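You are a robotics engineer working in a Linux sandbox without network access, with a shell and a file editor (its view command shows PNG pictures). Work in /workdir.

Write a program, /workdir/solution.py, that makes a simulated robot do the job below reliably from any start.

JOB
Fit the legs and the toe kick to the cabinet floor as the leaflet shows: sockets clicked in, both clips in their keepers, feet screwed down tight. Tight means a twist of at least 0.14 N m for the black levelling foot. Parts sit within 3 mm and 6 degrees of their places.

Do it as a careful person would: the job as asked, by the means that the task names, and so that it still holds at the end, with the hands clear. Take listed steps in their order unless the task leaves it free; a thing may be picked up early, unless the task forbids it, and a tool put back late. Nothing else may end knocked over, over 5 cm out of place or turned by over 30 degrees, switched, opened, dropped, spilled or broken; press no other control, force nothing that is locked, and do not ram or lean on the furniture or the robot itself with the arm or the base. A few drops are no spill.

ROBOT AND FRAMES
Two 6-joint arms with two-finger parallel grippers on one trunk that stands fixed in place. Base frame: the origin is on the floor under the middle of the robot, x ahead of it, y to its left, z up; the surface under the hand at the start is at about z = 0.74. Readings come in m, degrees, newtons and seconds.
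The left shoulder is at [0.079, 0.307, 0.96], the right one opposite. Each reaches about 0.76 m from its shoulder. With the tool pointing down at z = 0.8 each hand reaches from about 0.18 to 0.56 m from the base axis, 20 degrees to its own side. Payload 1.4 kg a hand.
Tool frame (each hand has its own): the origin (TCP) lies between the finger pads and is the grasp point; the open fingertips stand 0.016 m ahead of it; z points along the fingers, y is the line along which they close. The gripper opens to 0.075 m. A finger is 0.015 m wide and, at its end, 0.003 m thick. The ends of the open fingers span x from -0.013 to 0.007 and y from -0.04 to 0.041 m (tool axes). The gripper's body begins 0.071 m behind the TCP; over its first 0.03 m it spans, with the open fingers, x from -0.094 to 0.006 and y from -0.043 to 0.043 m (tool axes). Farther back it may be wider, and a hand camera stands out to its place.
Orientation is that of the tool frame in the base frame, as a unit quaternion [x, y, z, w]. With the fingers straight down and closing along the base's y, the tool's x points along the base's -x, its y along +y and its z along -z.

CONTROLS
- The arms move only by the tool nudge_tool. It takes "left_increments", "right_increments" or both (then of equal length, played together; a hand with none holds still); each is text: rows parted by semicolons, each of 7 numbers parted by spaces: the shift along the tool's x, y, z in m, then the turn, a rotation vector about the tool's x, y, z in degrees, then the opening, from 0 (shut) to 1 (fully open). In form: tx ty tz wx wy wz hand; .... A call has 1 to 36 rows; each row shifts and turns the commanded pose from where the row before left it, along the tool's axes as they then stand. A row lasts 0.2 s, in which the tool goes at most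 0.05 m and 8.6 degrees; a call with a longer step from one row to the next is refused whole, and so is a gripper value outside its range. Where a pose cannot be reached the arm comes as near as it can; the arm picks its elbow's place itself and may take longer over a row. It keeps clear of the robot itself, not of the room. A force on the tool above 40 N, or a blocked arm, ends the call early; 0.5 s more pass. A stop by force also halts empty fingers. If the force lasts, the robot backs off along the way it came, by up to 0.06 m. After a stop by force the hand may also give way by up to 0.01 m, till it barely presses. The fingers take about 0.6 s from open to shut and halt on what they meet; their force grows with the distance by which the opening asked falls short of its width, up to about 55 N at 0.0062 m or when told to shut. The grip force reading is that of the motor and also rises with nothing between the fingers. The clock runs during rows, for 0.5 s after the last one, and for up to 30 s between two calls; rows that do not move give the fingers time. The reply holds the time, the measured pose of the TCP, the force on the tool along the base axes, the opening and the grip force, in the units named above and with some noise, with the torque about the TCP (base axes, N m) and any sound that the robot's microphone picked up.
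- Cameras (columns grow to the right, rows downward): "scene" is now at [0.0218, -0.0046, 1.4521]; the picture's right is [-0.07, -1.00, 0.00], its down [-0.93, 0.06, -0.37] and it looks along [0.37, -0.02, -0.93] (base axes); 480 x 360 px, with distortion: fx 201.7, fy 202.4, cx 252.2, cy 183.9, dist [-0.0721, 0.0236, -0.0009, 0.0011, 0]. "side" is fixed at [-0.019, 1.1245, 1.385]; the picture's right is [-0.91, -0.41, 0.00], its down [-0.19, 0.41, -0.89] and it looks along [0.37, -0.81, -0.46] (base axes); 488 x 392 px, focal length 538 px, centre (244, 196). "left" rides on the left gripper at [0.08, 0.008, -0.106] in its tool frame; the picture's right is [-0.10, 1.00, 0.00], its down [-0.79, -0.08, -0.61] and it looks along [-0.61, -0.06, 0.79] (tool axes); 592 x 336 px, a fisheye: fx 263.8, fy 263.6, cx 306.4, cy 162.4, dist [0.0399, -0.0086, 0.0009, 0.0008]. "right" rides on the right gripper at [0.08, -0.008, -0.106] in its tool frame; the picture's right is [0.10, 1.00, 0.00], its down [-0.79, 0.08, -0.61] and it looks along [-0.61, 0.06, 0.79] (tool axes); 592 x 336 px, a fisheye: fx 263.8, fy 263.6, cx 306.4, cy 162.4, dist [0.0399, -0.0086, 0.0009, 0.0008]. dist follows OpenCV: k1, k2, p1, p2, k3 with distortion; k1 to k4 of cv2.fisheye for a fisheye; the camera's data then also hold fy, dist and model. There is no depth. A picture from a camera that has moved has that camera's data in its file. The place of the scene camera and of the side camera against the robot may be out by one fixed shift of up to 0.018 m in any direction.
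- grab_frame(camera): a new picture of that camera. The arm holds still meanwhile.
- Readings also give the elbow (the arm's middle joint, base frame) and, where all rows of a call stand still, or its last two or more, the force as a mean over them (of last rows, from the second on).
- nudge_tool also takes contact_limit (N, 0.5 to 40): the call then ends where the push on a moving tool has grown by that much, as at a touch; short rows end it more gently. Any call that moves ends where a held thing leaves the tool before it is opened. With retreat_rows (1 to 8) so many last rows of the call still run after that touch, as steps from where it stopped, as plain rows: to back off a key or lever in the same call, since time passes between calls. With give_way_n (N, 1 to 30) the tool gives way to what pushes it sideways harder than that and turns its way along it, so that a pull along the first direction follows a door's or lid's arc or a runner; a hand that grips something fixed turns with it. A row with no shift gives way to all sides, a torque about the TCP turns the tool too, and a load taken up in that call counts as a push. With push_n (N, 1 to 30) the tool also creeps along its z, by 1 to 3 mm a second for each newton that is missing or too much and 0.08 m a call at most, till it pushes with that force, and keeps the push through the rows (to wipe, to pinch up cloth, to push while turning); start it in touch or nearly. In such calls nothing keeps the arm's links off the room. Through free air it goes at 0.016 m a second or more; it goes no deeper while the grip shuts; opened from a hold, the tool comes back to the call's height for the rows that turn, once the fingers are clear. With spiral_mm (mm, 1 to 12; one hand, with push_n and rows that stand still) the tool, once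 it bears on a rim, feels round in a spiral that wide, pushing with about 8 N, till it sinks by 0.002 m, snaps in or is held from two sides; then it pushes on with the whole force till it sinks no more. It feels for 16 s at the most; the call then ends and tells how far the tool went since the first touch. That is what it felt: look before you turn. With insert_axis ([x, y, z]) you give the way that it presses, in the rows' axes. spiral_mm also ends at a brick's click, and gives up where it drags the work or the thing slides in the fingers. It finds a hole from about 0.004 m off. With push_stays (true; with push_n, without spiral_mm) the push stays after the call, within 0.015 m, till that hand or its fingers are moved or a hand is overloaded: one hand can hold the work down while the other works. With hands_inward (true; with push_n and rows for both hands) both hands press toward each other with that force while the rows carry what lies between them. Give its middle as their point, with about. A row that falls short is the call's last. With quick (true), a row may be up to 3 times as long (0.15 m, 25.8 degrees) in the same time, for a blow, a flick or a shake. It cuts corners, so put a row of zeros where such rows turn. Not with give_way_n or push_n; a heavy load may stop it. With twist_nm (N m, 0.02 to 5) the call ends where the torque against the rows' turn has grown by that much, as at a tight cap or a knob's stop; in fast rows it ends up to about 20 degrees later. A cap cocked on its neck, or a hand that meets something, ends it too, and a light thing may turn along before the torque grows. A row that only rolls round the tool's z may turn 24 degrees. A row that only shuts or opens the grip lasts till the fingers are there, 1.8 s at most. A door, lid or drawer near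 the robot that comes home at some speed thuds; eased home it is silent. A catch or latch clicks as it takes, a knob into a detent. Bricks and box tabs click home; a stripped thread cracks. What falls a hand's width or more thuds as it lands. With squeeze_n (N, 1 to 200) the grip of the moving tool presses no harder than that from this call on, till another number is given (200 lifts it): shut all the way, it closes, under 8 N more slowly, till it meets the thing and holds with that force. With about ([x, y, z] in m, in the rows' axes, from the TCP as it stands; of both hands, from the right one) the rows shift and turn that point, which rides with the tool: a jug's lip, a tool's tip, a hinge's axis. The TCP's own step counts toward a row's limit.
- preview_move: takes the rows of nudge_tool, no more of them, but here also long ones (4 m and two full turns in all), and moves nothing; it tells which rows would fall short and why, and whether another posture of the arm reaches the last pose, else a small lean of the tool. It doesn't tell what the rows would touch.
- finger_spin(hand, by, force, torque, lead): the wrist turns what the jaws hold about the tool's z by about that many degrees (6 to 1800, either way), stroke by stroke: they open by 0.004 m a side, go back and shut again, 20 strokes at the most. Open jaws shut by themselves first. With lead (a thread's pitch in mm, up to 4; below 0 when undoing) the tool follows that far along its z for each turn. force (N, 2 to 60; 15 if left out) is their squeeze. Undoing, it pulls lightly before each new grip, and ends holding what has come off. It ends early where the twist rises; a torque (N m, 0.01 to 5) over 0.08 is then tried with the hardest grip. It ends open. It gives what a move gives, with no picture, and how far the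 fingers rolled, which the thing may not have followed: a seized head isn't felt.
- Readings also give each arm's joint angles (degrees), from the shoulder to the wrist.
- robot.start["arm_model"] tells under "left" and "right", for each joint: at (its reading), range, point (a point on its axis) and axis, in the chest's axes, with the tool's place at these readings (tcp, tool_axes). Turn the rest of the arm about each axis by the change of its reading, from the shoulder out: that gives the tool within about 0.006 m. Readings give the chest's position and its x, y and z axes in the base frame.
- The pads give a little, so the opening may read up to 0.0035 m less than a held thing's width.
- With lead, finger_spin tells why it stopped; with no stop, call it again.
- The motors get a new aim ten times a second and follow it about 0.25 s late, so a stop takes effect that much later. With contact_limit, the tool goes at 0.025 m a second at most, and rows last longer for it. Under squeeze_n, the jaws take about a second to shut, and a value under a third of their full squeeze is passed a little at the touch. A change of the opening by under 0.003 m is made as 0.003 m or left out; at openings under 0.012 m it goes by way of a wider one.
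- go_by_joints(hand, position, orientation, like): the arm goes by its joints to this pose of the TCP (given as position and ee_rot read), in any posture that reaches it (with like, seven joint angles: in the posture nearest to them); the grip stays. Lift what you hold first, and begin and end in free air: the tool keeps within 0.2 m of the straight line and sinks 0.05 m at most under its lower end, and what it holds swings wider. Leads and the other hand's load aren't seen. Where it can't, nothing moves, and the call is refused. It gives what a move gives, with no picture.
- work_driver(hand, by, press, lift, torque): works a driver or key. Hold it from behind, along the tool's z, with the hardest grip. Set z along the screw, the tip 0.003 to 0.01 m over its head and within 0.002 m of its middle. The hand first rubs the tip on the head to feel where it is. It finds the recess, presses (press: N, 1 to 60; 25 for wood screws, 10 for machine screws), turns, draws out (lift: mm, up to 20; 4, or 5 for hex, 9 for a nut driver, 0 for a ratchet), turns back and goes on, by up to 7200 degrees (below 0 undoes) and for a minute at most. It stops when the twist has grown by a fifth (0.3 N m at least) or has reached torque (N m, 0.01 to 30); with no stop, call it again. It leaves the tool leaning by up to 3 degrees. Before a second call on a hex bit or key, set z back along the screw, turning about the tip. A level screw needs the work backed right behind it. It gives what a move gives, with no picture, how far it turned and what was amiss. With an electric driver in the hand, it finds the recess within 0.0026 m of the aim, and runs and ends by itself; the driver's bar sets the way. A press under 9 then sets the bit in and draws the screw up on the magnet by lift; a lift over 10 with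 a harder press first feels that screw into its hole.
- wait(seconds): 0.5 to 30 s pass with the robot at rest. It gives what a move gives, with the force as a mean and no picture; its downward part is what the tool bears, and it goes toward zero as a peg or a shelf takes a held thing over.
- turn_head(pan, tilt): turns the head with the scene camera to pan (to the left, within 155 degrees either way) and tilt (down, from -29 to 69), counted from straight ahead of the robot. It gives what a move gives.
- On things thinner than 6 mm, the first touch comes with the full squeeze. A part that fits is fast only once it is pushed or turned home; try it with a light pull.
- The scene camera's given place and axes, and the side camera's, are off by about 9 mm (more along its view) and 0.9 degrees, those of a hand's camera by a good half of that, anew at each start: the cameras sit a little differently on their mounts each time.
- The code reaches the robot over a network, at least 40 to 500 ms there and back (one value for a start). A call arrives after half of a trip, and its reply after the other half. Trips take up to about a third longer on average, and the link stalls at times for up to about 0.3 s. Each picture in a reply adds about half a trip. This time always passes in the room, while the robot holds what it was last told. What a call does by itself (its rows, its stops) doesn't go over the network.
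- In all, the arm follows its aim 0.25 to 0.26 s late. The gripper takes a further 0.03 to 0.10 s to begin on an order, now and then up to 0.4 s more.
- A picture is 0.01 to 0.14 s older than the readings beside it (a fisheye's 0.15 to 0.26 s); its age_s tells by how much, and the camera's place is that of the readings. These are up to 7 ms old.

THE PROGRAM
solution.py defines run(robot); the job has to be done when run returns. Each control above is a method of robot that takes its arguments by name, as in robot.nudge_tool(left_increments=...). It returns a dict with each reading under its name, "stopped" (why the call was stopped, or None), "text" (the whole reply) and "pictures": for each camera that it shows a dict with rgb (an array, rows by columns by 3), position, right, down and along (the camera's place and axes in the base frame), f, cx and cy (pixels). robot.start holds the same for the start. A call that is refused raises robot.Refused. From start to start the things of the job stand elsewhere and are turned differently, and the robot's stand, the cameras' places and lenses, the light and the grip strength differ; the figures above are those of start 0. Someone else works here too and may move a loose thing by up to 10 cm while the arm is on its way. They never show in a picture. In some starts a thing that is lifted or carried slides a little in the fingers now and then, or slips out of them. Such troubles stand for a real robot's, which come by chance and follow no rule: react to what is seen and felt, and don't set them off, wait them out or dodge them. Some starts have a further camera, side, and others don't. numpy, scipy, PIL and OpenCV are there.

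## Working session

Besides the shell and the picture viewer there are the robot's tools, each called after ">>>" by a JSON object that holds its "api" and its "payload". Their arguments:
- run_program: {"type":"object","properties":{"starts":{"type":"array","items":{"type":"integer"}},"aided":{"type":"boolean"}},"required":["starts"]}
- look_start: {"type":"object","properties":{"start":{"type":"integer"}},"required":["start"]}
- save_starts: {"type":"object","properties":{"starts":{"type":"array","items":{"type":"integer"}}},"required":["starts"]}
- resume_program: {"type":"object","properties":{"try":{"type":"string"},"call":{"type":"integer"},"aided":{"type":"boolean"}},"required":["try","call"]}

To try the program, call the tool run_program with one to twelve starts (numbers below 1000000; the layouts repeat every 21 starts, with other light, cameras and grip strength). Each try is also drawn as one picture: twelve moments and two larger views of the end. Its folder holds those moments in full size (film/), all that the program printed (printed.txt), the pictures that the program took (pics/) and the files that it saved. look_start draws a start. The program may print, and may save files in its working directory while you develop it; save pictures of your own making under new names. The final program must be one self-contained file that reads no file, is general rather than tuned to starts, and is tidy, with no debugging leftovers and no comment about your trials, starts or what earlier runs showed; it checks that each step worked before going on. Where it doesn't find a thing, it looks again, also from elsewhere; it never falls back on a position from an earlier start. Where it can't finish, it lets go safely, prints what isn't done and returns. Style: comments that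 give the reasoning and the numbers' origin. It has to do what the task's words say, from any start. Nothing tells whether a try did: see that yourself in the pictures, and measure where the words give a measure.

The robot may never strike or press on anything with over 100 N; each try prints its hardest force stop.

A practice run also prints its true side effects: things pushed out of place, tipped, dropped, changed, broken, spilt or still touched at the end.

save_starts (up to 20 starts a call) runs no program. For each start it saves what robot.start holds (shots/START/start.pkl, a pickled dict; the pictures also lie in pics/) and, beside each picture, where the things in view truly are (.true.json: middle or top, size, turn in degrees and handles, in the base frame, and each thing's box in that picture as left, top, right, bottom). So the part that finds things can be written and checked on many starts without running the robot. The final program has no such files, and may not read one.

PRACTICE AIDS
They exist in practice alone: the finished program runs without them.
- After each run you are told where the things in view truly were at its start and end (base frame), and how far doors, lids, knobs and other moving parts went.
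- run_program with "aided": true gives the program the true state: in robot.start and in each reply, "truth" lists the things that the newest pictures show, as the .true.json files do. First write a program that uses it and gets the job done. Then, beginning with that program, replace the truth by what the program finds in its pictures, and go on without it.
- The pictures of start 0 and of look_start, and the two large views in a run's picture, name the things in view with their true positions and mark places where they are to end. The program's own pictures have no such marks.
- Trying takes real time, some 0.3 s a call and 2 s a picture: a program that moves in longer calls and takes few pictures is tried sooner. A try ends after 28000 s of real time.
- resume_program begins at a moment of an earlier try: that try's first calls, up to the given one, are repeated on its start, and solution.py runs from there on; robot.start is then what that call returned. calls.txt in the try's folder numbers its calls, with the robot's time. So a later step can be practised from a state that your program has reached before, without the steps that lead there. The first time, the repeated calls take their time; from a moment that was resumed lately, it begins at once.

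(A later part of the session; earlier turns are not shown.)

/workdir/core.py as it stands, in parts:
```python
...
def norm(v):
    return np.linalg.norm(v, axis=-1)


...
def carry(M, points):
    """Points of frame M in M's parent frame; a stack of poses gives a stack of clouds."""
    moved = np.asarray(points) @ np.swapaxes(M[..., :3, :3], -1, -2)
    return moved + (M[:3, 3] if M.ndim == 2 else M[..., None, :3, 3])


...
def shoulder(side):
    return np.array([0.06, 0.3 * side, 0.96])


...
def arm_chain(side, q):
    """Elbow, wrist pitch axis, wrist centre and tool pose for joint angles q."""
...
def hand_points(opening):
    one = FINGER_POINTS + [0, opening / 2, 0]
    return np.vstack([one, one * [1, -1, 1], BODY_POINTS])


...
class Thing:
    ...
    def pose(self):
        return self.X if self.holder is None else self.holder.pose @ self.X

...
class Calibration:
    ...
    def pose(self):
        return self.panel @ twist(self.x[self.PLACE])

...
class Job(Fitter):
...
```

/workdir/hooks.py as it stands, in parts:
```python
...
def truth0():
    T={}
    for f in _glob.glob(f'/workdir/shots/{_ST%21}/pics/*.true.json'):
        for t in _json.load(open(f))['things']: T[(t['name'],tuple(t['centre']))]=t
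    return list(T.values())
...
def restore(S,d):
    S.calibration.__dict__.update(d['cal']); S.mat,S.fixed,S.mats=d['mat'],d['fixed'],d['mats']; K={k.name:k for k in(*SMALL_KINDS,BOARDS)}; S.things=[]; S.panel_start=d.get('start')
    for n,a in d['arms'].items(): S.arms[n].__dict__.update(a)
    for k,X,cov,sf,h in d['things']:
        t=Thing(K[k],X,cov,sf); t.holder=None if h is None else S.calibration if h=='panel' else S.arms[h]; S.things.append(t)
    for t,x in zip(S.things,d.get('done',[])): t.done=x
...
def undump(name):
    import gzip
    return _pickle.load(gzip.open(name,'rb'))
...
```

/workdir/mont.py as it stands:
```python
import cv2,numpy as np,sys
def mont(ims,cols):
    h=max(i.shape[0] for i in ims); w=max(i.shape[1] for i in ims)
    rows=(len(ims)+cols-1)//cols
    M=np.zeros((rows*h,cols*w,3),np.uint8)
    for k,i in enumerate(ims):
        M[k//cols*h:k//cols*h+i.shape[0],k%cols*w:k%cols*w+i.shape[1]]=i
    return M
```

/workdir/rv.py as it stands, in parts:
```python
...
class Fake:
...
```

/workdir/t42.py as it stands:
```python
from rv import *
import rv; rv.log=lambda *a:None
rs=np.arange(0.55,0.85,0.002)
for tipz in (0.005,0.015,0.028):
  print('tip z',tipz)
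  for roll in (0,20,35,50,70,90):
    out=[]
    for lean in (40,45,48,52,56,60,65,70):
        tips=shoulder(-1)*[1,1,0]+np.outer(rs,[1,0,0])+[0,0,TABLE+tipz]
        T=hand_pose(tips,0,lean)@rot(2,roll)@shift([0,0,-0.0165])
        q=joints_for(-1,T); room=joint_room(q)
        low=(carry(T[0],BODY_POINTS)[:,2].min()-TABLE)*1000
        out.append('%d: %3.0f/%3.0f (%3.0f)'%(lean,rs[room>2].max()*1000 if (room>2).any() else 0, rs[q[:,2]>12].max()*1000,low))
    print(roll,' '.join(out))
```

View /workdir/tmp/a.png

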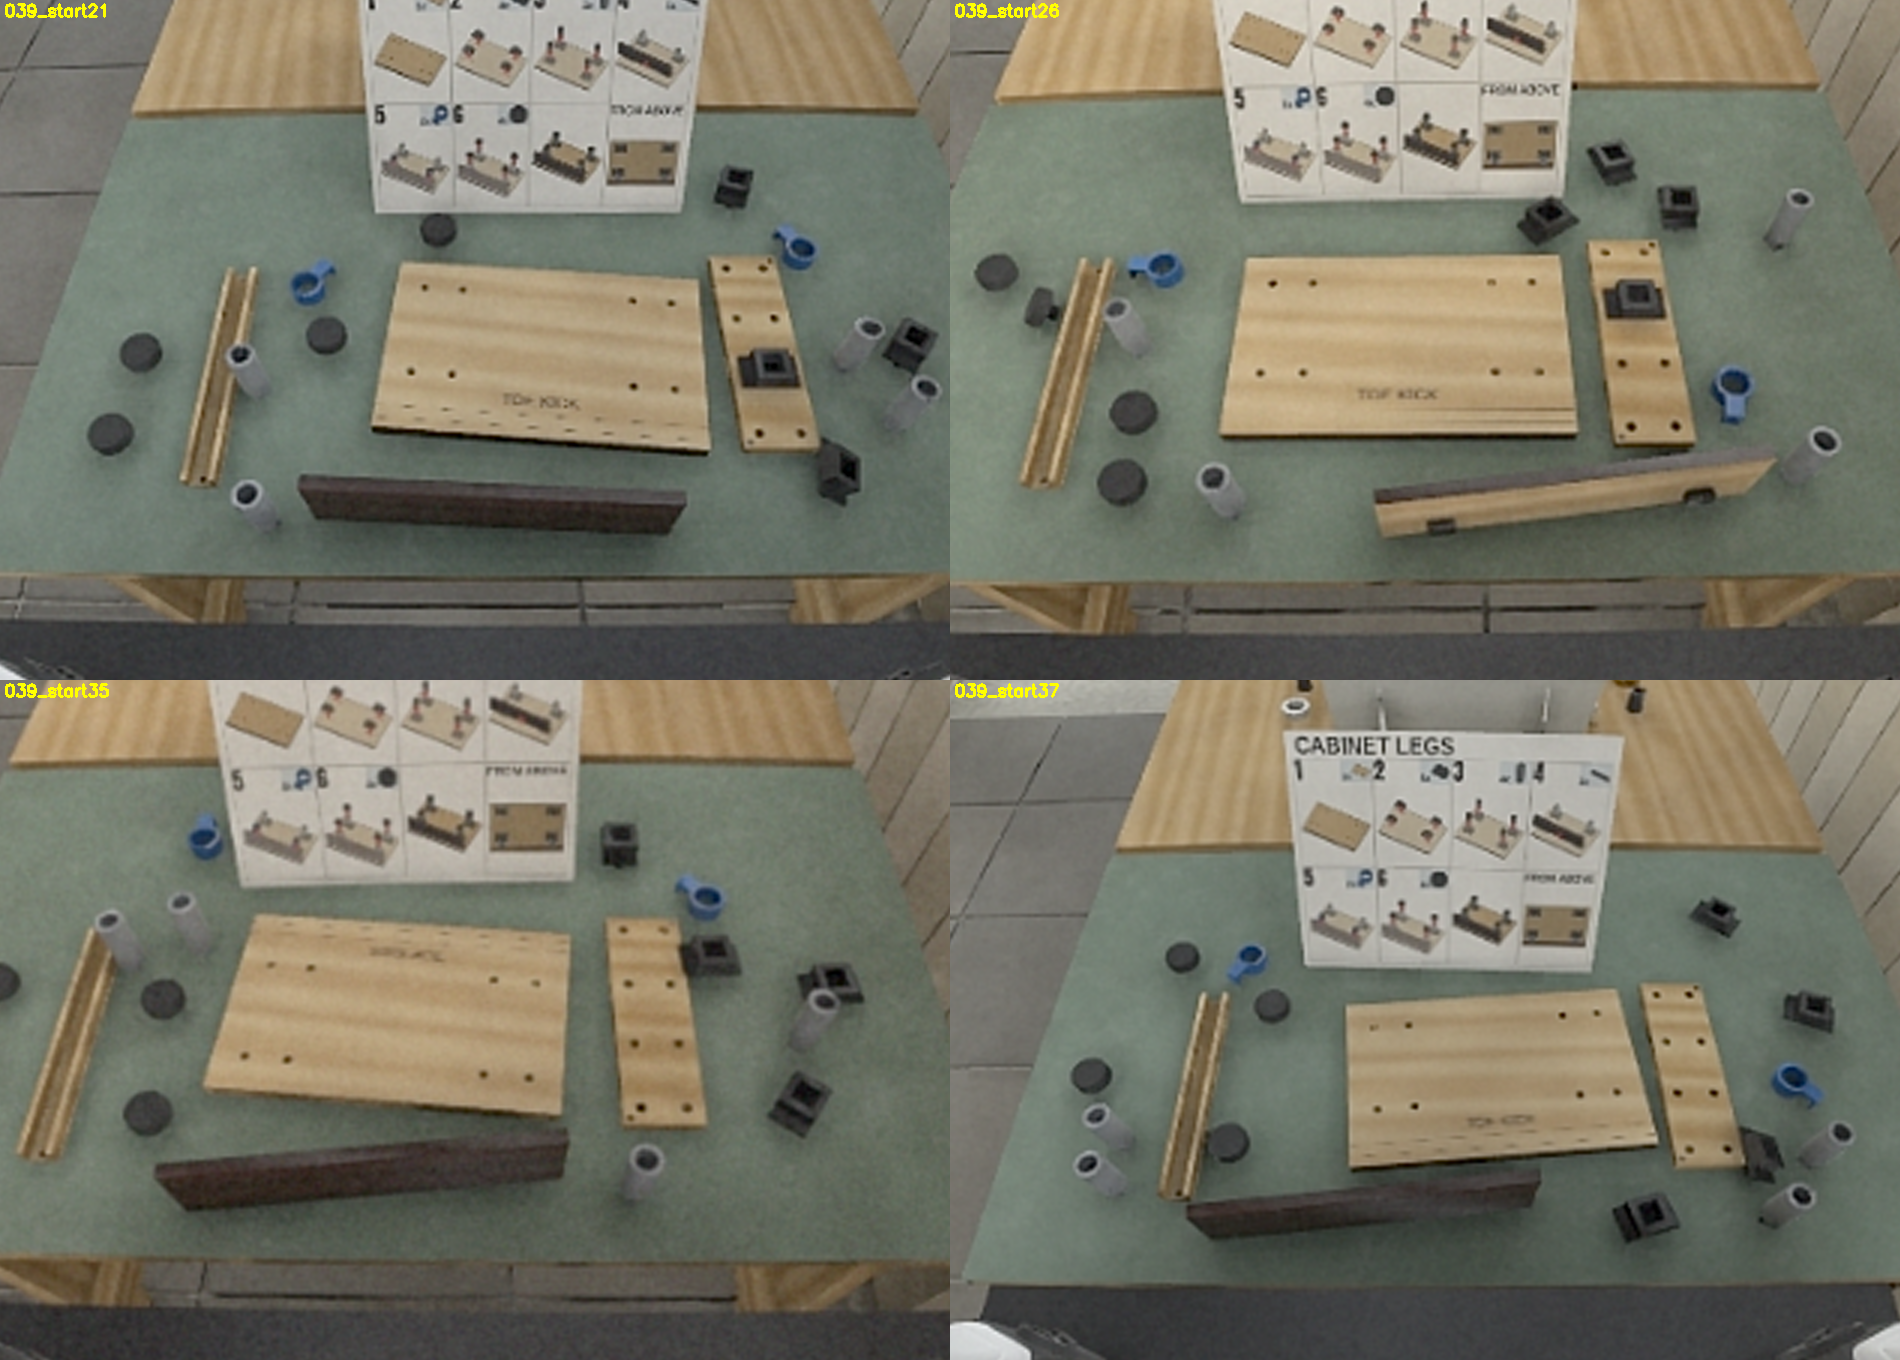

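```bash
cd /workdir && python3 t42.py; cat > t49.py <<'E'
from rv import *
import rv; rv.log=lambda *a:None
for s in range(21):
    rv._ST=s; seen=set()
    for u in truth0():
        c=np.array(u['centre']); r=min(norm((c-shoulder(k))[:2]) for k in (1,-1))
        if r>0.655 and any(k in u['name'] for k in('socket','foot','clip','leg')) and 'leaflet' not in u['name']: print(s,u['name'],c*1000,'r%.0f'%(r*1000),u['yaw'],u['tilt'])
E
python3 t49.py; grep -h "survey" runs/039_start21/log.txt runs/039_start26/log.txt runs/039_start35/log.txt | tr ';' '\n' | grep "d0.[3-9]" | head -30
```

```text
tip z 0.005
0 40: 662/670 ( 36) 45: 682/690 ( 23) 48: 692/700 ( 16) 52: 706/714 (  5) 56: 718/726 ( -6) 60: 728/738 (-18) 65: 740/750 (-33) 70: 750/758 (-47)
20 40: 664/672 ( 35) 45: 682/692 ( 22) 48: 694/702 ( 14) 52: 706/716 (  4) 56: 720/728 ( -7) 60: 730/738 (-19) 65: 742/750 (-33) 70: 750/758 (-47)
35 40: 668/676 ( 39) 45: 686/694 ( 26) 48: 696/706 ( 19) 52: 710/718 (  9) 56: 722/730 ( -1) 60: 732/740 (-12) 65: 742/750 (-26) 70: 750/760 (-40)
50 40: 674/682 ( 42) 45: 692/700 ( 34) 48: 702/710 ( 28) 52: 714/722 ( 19) 56: 724/734 (  9) 60: 734/742 ( -1) 65: 744/752 (-13) 70: 752/760 (-26)
70 40: 682/692 ( 39) 45: 700/708 ( 31) 48: 710/718 ( 26) 52: 720/728 ( 20) 56: 730/738 ( 13) 60: 738/748 (  6) 65: 748/756 ( -2) 70: 752/762 (-11)
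90 40: 694/702 ( 40) 45: 710/718 ( 32) 48: 718/726 ( 27) 52: 728/736 ( 21) 56: 738/746 ( 14) 60: 744/752 (  7) 65: 750/760 ( -1) 70: 754/764 ( -9)
tip z 0.015
0 40: 662/670 ( 46) 45: 682/690 ( 33) 48: 692/700 ( 26) 52: 706/714 ( 15) 56: 718/726 (  4) 60: 730/738 ( -8) 65: 742/750 (-23) 70: 752/760 (-37)
20 40: 664/672 ( 45) 45: 682/692 ( 32) 48: 694/702 ( 24) 52: 708/716 ( 14) 56: 720/728 (  3) 60: 730/740 ( -9) 65: 742/750 (-23) 70: 752/760 (-37)
35 40: 668/676 ( 49) 45: 686/694 ( 36) 48: 696/706 ( 29) 52: 710/718 ( 19) 56: 722/730 (  9) 60: 732/742 ( -2) 65: 744/752 (-16) 70: 752/760 (-30)
50 40: 674/682 ( 52) 45: 692/700 ( 44) 48: 702/710 ( 38) 52: 714/722 ( 29) 56: 726/734 ( 19) 60: 736/744 (  9) 65: 746/754 ( -3) 70: 754/762 (-16)
70 40: 682/692 ( 49) 45: 700/708 ( 41) 48: 710/718 ( 36) 52: 722/730 ( 30) 56: 732/740 ( 23) 60: 740/748 ( 16) 65: 748/758 (  8) 70: 756/764 ( -1)
90 40: 694/702 ( 50) 45: 710/718 ( 42) 48: 718/728 ( 37) 52: 730/738 ( 31) 56: 738/746 ( 24) 60: 746/754 ( 17) 65: 752/762 (  9) 70: 756/766 (  1)
tip z 0.028
0 40: 662/670 ( 59) 45: 680/690 ( 46) 48: 692/700 ( 39) 52: 706/714 ( 28) 56: 718/728 ( 17) 60: 730/738 (  5) 65: 744/752 (-10) 70: 754/762 (-24)
20 40: 664/672 ( 58) 45: 682/690 ( 45) 48: 694/702 ( 37) 52: 708/716 ( 27) 56: 720/728 ( 16) 60: 732/740 (  4) 65: 744/752 (-10) 70: 754/762 (-24)
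35 40: 666/676 ( 62) 45: 686/694 ( 49) 48: 696/706 ( 42) 52: 710/718 ( 32) 56: 722/732 ( 22) 60: 734/742 ( 11) 65: 746/754 ( -3) 70: 754/762 (-17)
50 40: 672/682 ( 65) 45: 692/700 ( 57) 48: 702/710 ( 51) 52: 714/724 ( 42) 56: 726/734 ( 32) 60: 736/746 ( 22) 65: 748/756 ( 10) 70: 756/764 ( -3)
70 40: 682/692 ( 62) 45: 700/708 ( 54) 48: 710/718 ( 49) 52: 722/730 ( 43) 56: 732/740 ( 36) 60: 742/750 ( 29) 65: 750/760 ( 21) 70: 758/766 ( 12)
90 40: 694/702 ( 63) 45: 710/718 ( 55) 48: 720/728 ( 50) 52: 730/738 ( 44) 56: 740/748 ( 37) 60: 748/756 ( 30) 65: 756/764 ( 22) 70: 760/768 ( 14)
0 black leg socket [ 785. -345.  756.] r726 161.0 0
0 black levelling foot [698.  61. 755.] r681 177.0 0
1 grey cabinet leg [ 732. -266.  779.] r673 -26.0 0
3 black leg socket [ 716. -294.  756.] r656 66.0 0
4 grey cabinet leg [ 736. -221.  779.] r681 -172.0 0
5 black leg socket [ 793. -238.  756.] r736 17.0 0
9 grey cabinet leg [ 722. -457.  779.] r680 -126.0 0
9 black levelling foot [726. 293. 755.] r666 103.0 0
13 grey cabinet leg [701. 109. 779.] r669 -44.0 0
13 black leg socket [ 694. -119.  756.] r659 -67.0 0
13 black leg socket [ 763. -252.  756.] r705 -4.0 0
14 blue toe kick clip [804. 373. 750.] r748 98.0 0
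14 black leg socket [ 781. -167.  756.] r733 -1.0 0
16 black leg socket [ 739. -431.  756.] r692 51.0 0
 112 == survey panel err [-1.6  0.9 -0.2] 0.4 15 [] toe kick [1 0 1] y1 t0/0 d0.42
 socket [ 2  2 -2] y0 t1/0 d0.32
 socket [2 1 1] y-0 t1/0 d0.32
 leg [-3  2  2] y-2 t0/0 d0.36
 socket [-3  2 -1] y1 t2/0 d0.33
 foot [-4  2  1] y0 t0/0 d0.37
 clip [-3 -3  1] y-4 t0/0 d0.35
 leg [ 0 -1  0] y6 t0/0 d0.33
 foot [-5 -4  6] y0 t0/0 d0.39
 leg [-1  0  0] y4 t0/0 d0.32
 foot [-7 -2  7] y0 t0/0 d0.32
  96 == survey panel err [-0.8  0.7 -0.2] 0.6 15 [] toe kick [0 3 1] y1 t0/0 d0.37
 leg [2 5 0] y-18 t1/0 d0.59
 leg [0 4 0] y-0 t0/0 d0.39
 socket [-2  2  2] y1 t0/0 d0.40
 socket [ 1  5 -1] y-0 t0/0 d0.32
 socket [-2  3  0] y-0 t1/0 d0.40
 clip [1 3 1] y0 t0/0 d0.32
 leg [ 0  0 -3] y-3 t0/0 d0.31
 foot [-4  1  6] y0 t0/0 d0.32
 leg [-3  0  2] y0 t0/0 d0.38
 foot [-4 -4  2] y0 t0/0 d0.33
 102 == survey panel err [ 0.5  1.2 -0.4] 0.2 15 [] toe kick [ 3  4 -3] y-0 t1/0 d0.78
 foot [-4  5  1] y0 t45/0 d0.59
 socket [1 3 1] y0 t0/0 d0.30
 socket [-1  1  2] y-0 t2/3 d0.39
 leg [-1  3  3] y-3 t0/0 d0.33
 clip [0 3 0] y-0 t0/0 d0.39
 leg [0 1 1] y1 t0/0 d0.34
 socket [ 0  3 -1] y-1 t0/0 d0.30
```

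```bash
cd /workdir && for r in 039_start21 039_start26 039_start35; do echo == $r; grep -n -B3 -A1 "force on the tool" runs/$r/log.txt | cut -c1-200 | head -14; done; grep -h "SCOOP" runs/039_start26/log.txt | head -5
```

```text
== 039_start21
263- 410   see True q0.77 s0.76 n160 c0.95 [-1.9 -4.2  0.6] [ 0.  -0.3 -0.9] clip [13  2  1] y0 t0/0 d0.17
264- 411   see True q0.67 s0.60 n174 c0.90 [ 8.5  5.5 -0.3] [-0.   0.2 -0.6] socket [12  1  1] y-0 t31/31 d0.18
265- 411 plan SCOOP socket [ 786 -363  757] right c22.5 w49 lean60 [ -5.9  79.   52.2  -5.9  -8.2 -96.4] [-67.6  18.1  -0. ]
266: 413   call 244 nudge_tool {} stopped in row 13 (right hand): the force on the tool passed its limit at 40 N (the readings are from after the stop); the commanded pose is now the measured one
267: 413 !! TROUBLE the right arm was stopped on its way: stopped in row 13 (right hand): the force on the tool passed its limit at 40 N (the readings are from after the stop); the commanded pose is n
268- 413 CHECKPOINT  244
--
279- 425   see False q0.21 s0.19 n56 c0.64 [0. 0. 0.] [0. 0. 0.] socket [ 2  1 -2] y0 t31/31 d0.22
280- 426   add socket [19  3  2] y0 t31/31 d0.18
281- 426 plan SCOOP socket [ 793 -361  758] right c21.6 w49 lean60 [ -5.7  81.2  47.2  -3.1  -8.2 -96.3] [-77.4  20.4  -0. ]
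282: 427   call 253 nudge_tool {} stopped in row 7 (right hand): the force on the tool passed its limit at 40 N (the readings are from after the stop); the commanded pose is now the measured one
283: 427 !! TROUBLE the right arm was stopped on its way: stopped in row 7 (right hand): the force on the tool passed its limit at 40 N (the readings are from after the stop); the commanded pose is no
284- 427 CHECKPOINT  253
--
== 039_start26
== 039_start35
 399 plan SCOOP socket [ 795 -237  757] right c20.6 w36 lean60 [ 6.1 80.5 49.3 -5.7  6.6 91.9] [-87.  -23.2  -0. ]
 405 plan SCOOP socket [ 793 -236  756] right c21.6 w35 lean60 [ 6.2 80.2 50.1 -6.4  6.5 92. ] [-77.3 -20.7  -0. ]
 417 plan SCOOP socket [ 787 -238  757] right c19.5 w37 lean60 [ 2.9 78.4 53.3 -6.  17.8 99.1] [-90.7 -42.1  -0. ]
 423 plan SCOOP socket [ 787 -239  755] right c19.5 w37 lean60 [ 2.7 78.7 52.8 -6.  17.8 99.1] [-90.8 -41.9  -0. ]
 434 plan SCOOP socket [ 783 -243  757] right c19.5 w37 lean60 [ 2.5 77.1 55.8 -7.4 17.8 99.2] [-91.  -41.5  -0. ]
```

```bash
cd /workdir && grep -E "^ *(24[2-5]|25[2-4])\b" runs/039_start21/calls.txt | cut -c1-260; sed -n '228,266p' runs/039_start21/log.txt | cut -c1-190; cat > t50.py <<'E'
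from rv import *
import rv; rv.log=lambda *a:None
for c in (244,253):
    S=Job(Fake()); restore(S,undump('runs/039_start21/cp_%d.gz'%c)); A=S.arms['right']
    print(A.joints,A.force,A.torque,A.pose[:3,3]*1000,'lowest',carry(A.pose,hand_points(A.width))[:,2].min(),A.width,arm_chain(-1,A.joints)[0]*1000)
E
python3 t50.py
```

```text
242 532.1 s wait
243 532.4 s grab_frame
244 536.3 s nudge_tool
245 542.6 s nudge_tool
252 558.5 s grab_frame
253 562.4 s nudge_tool
254 567.6 s nudge_tool
 357 >> watch 39 q0.63 [-2.7  1.9 16.8] [ 0.3  0.8 -0.3] TRUE [-3.   2.2 15.5] y-0 t1
 362   settle 4 [-0.6 -0.3 -0.7] [0.  0.1 0.1]
 368 >>   work 213 [ 0.  -1.8  1.3] [-0.7  0.1 -0.4] F [2.1 3.1 6.5] T [-0.02, -0.05, 0.01] w41.0
 370 >>   work 214 [ 2.  -3.2 -2.6] [-1.1 -0.2 -0.3] F [-0.7 -1.2 21.8] T [0.05, -0.1, 0.01] w41.0
 372   call 215 nudge_tool {} heard: snap
 372 >>   work 215 [ 4.1 -5.2 -6.1] [-1.3 -0.6 -0.3] F [ 0.3  0.4 24.6] T [-0.42, 0.12, -0.14] w41.0
 373 >>   work 216 [ 0.8 -1.1 -0.1] [-0.6 -0.  -0.5] F [-2.2 -1.9  5.9] T [0.13, -0.06, 0.01] w41.0
 377 picture 40 right call 220
 377   learn panel_in q0.81 s0.80 n149 [-1.9  0.   0.9] [-0.   0.   0.3] off [ 0.1  0.4  0.8 -5.2  0.1  1.4] panel err [ 0.1  2.2 -0.5] -0.6
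 377   see True q0.63 s0.63 n169 c0.75 [-0.2  1.4  3.2] [-5.1 -0.1  0.3] socket [-3  2  1] y0 t4/0 d0.17
 377 >> measure 40 True q0.63 [ 0.3 -3.2  1.6] [ 4.2  0.1 -0.1] TRUE [ 0.2 -0.3  0.5] y-0 t0
 377 == result socket True [ 0.3 -3.2  1.6] [ 4.2  0.1 -0.1] TRUE [ 0.2 -0.3  0.5] y-0 t0
 377 CHECKPOINT  220
 377 == STEP socket [ 457. -195.] call 220 t478 cpu51
 377 plan SCOOP socket [ 782 -345  755] right c22.5 w37 lean60 [ -4.7  78.1  55.   -8.   -7.8 -96.2] [-68.   16.5  -0. ]
 382 picture 41 right call 223
 383   add socket [ 3  3 -2] y0 t0/0 d0.22
 383 plan SCOOP socket [ 788 -342  754] right c21.6 w36 lean60 [  -1.3   80.3   50.    -3.3  -19.2 -103.4] [-73.5  31.6  -0. ]
 383 CHECKPOINT  223
 383 ==  draw_nearer  call 223
 388   settle 2 [0.  0.2 0.3] [ 0.1 -0.2  0.3]
 396 picture 42 right call 234
 396   learn panel_in q0.94 s0.93 n70 [ 1.7  0.8 -0.5] [ 0.2 -0.2  0.2] off [ 0.2  0.3  0.9 -5.2  0.4  1.2] panel err [ 0.3  1.9 -0.5] -0.5
 396   see True q0.77 s0.77 n116 c1.00 [ 2.4 -0.2  0. ] [-0.2 -0.1 -0.5] clip [ 1  3 -2] y1 t0/0 d0.23
 397   add socket [-3  4 -1] y1 t31/31 d0.30
 397 == done draw_nearer [512.3 -69.1 757.5] [ -0.   -0.  -94.5] panel err [ 0.3  1.9 -0.5] -0.5
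 398 plan socket [ 771 -360  755] right c18.3 g152 w3.0 lean58 room5 roll-49 -> lean52 room19 roll-99 [ 340 -400  751] STAGE 0.3s
 401 picture 43 right call 237
 402   add clip [8 2 0] y1 t0/0 d0.17
 403   add socket [8 1 0] y0 t31/31 d0.18
 403 plan SCOOP socket [ 782 -363  756] right c22.5 w47 lean60 [  -2.6   78.6   52.7   -4.4  -19.5 -103.4] [-63.5  29.5  -0. ]
 406 picture 44 right call 240
 407   see True q0.62 s0.60 n147 c0.89 [-5.8 -3.  -0.4] [ 0.  -0.2  0.4] socket [ 2  4 -2] y0 t31/31 d0.22
 407 plan socket [ 776 -360  754] right c19.0 g152 w3.0 lean58 room3 roll-49 -> lean52 room19 roll-99 [ 340 -400  751] STAGE 0.3s
 410 picture 45 right call 243
 410   see True q0.77 s0.76 n160 c0.95 [-1.9 -4.2  0.6] [ 0.  -0.3 -0.9] clip [13  2  1] y0 t0/0 d0.17
 411   see True q0.67 s0.60 n174 c0.90 [ 8.5  5.5 -0.3] [-0.   0.2 -0.6] socket [12  1  1] y-0 t31/31 d0.18
 411 plan SCOOP socket [ 786 -363  757] right c22.5 w49 lean60 [ -5.9  79.   52.2  -5.9  -8.2 -96.4] [-67.6  18.1  -0. ]
 413   call 244 nudge_tool {} stopped in row 13 (right hand): the force on the tool passed its limit at 40 N (the readings are from after the stop); the commanded pose is now the measured on
[ -5.   58.5  76.7  -9.   -8.9 -95.9] [-0.6 -0.7  0.3] [ 0.  0. -0.] [ 709.3 -337.2  844.3] lowest 0.8006780866713767 0.0749 [[ 304.2 -321.4 1097.9]
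 [ 518.6 -340.1  966.4]
 [ 578.  -345.3  922.7]]
[ -3.6  59.3  67.2  -1.8 -15.7 -64.5] [-10.1   3.   19.4] [-0.3  0.9 -0.3] [ 718.9 -345.6  859.9] lowest 0.8210538522392219 0.0745 [[ 306.5 -315.5 1094.8]
 [ 538.7 -330.1  997.3]
 [ 599.4 -333.9  955.2]]
```

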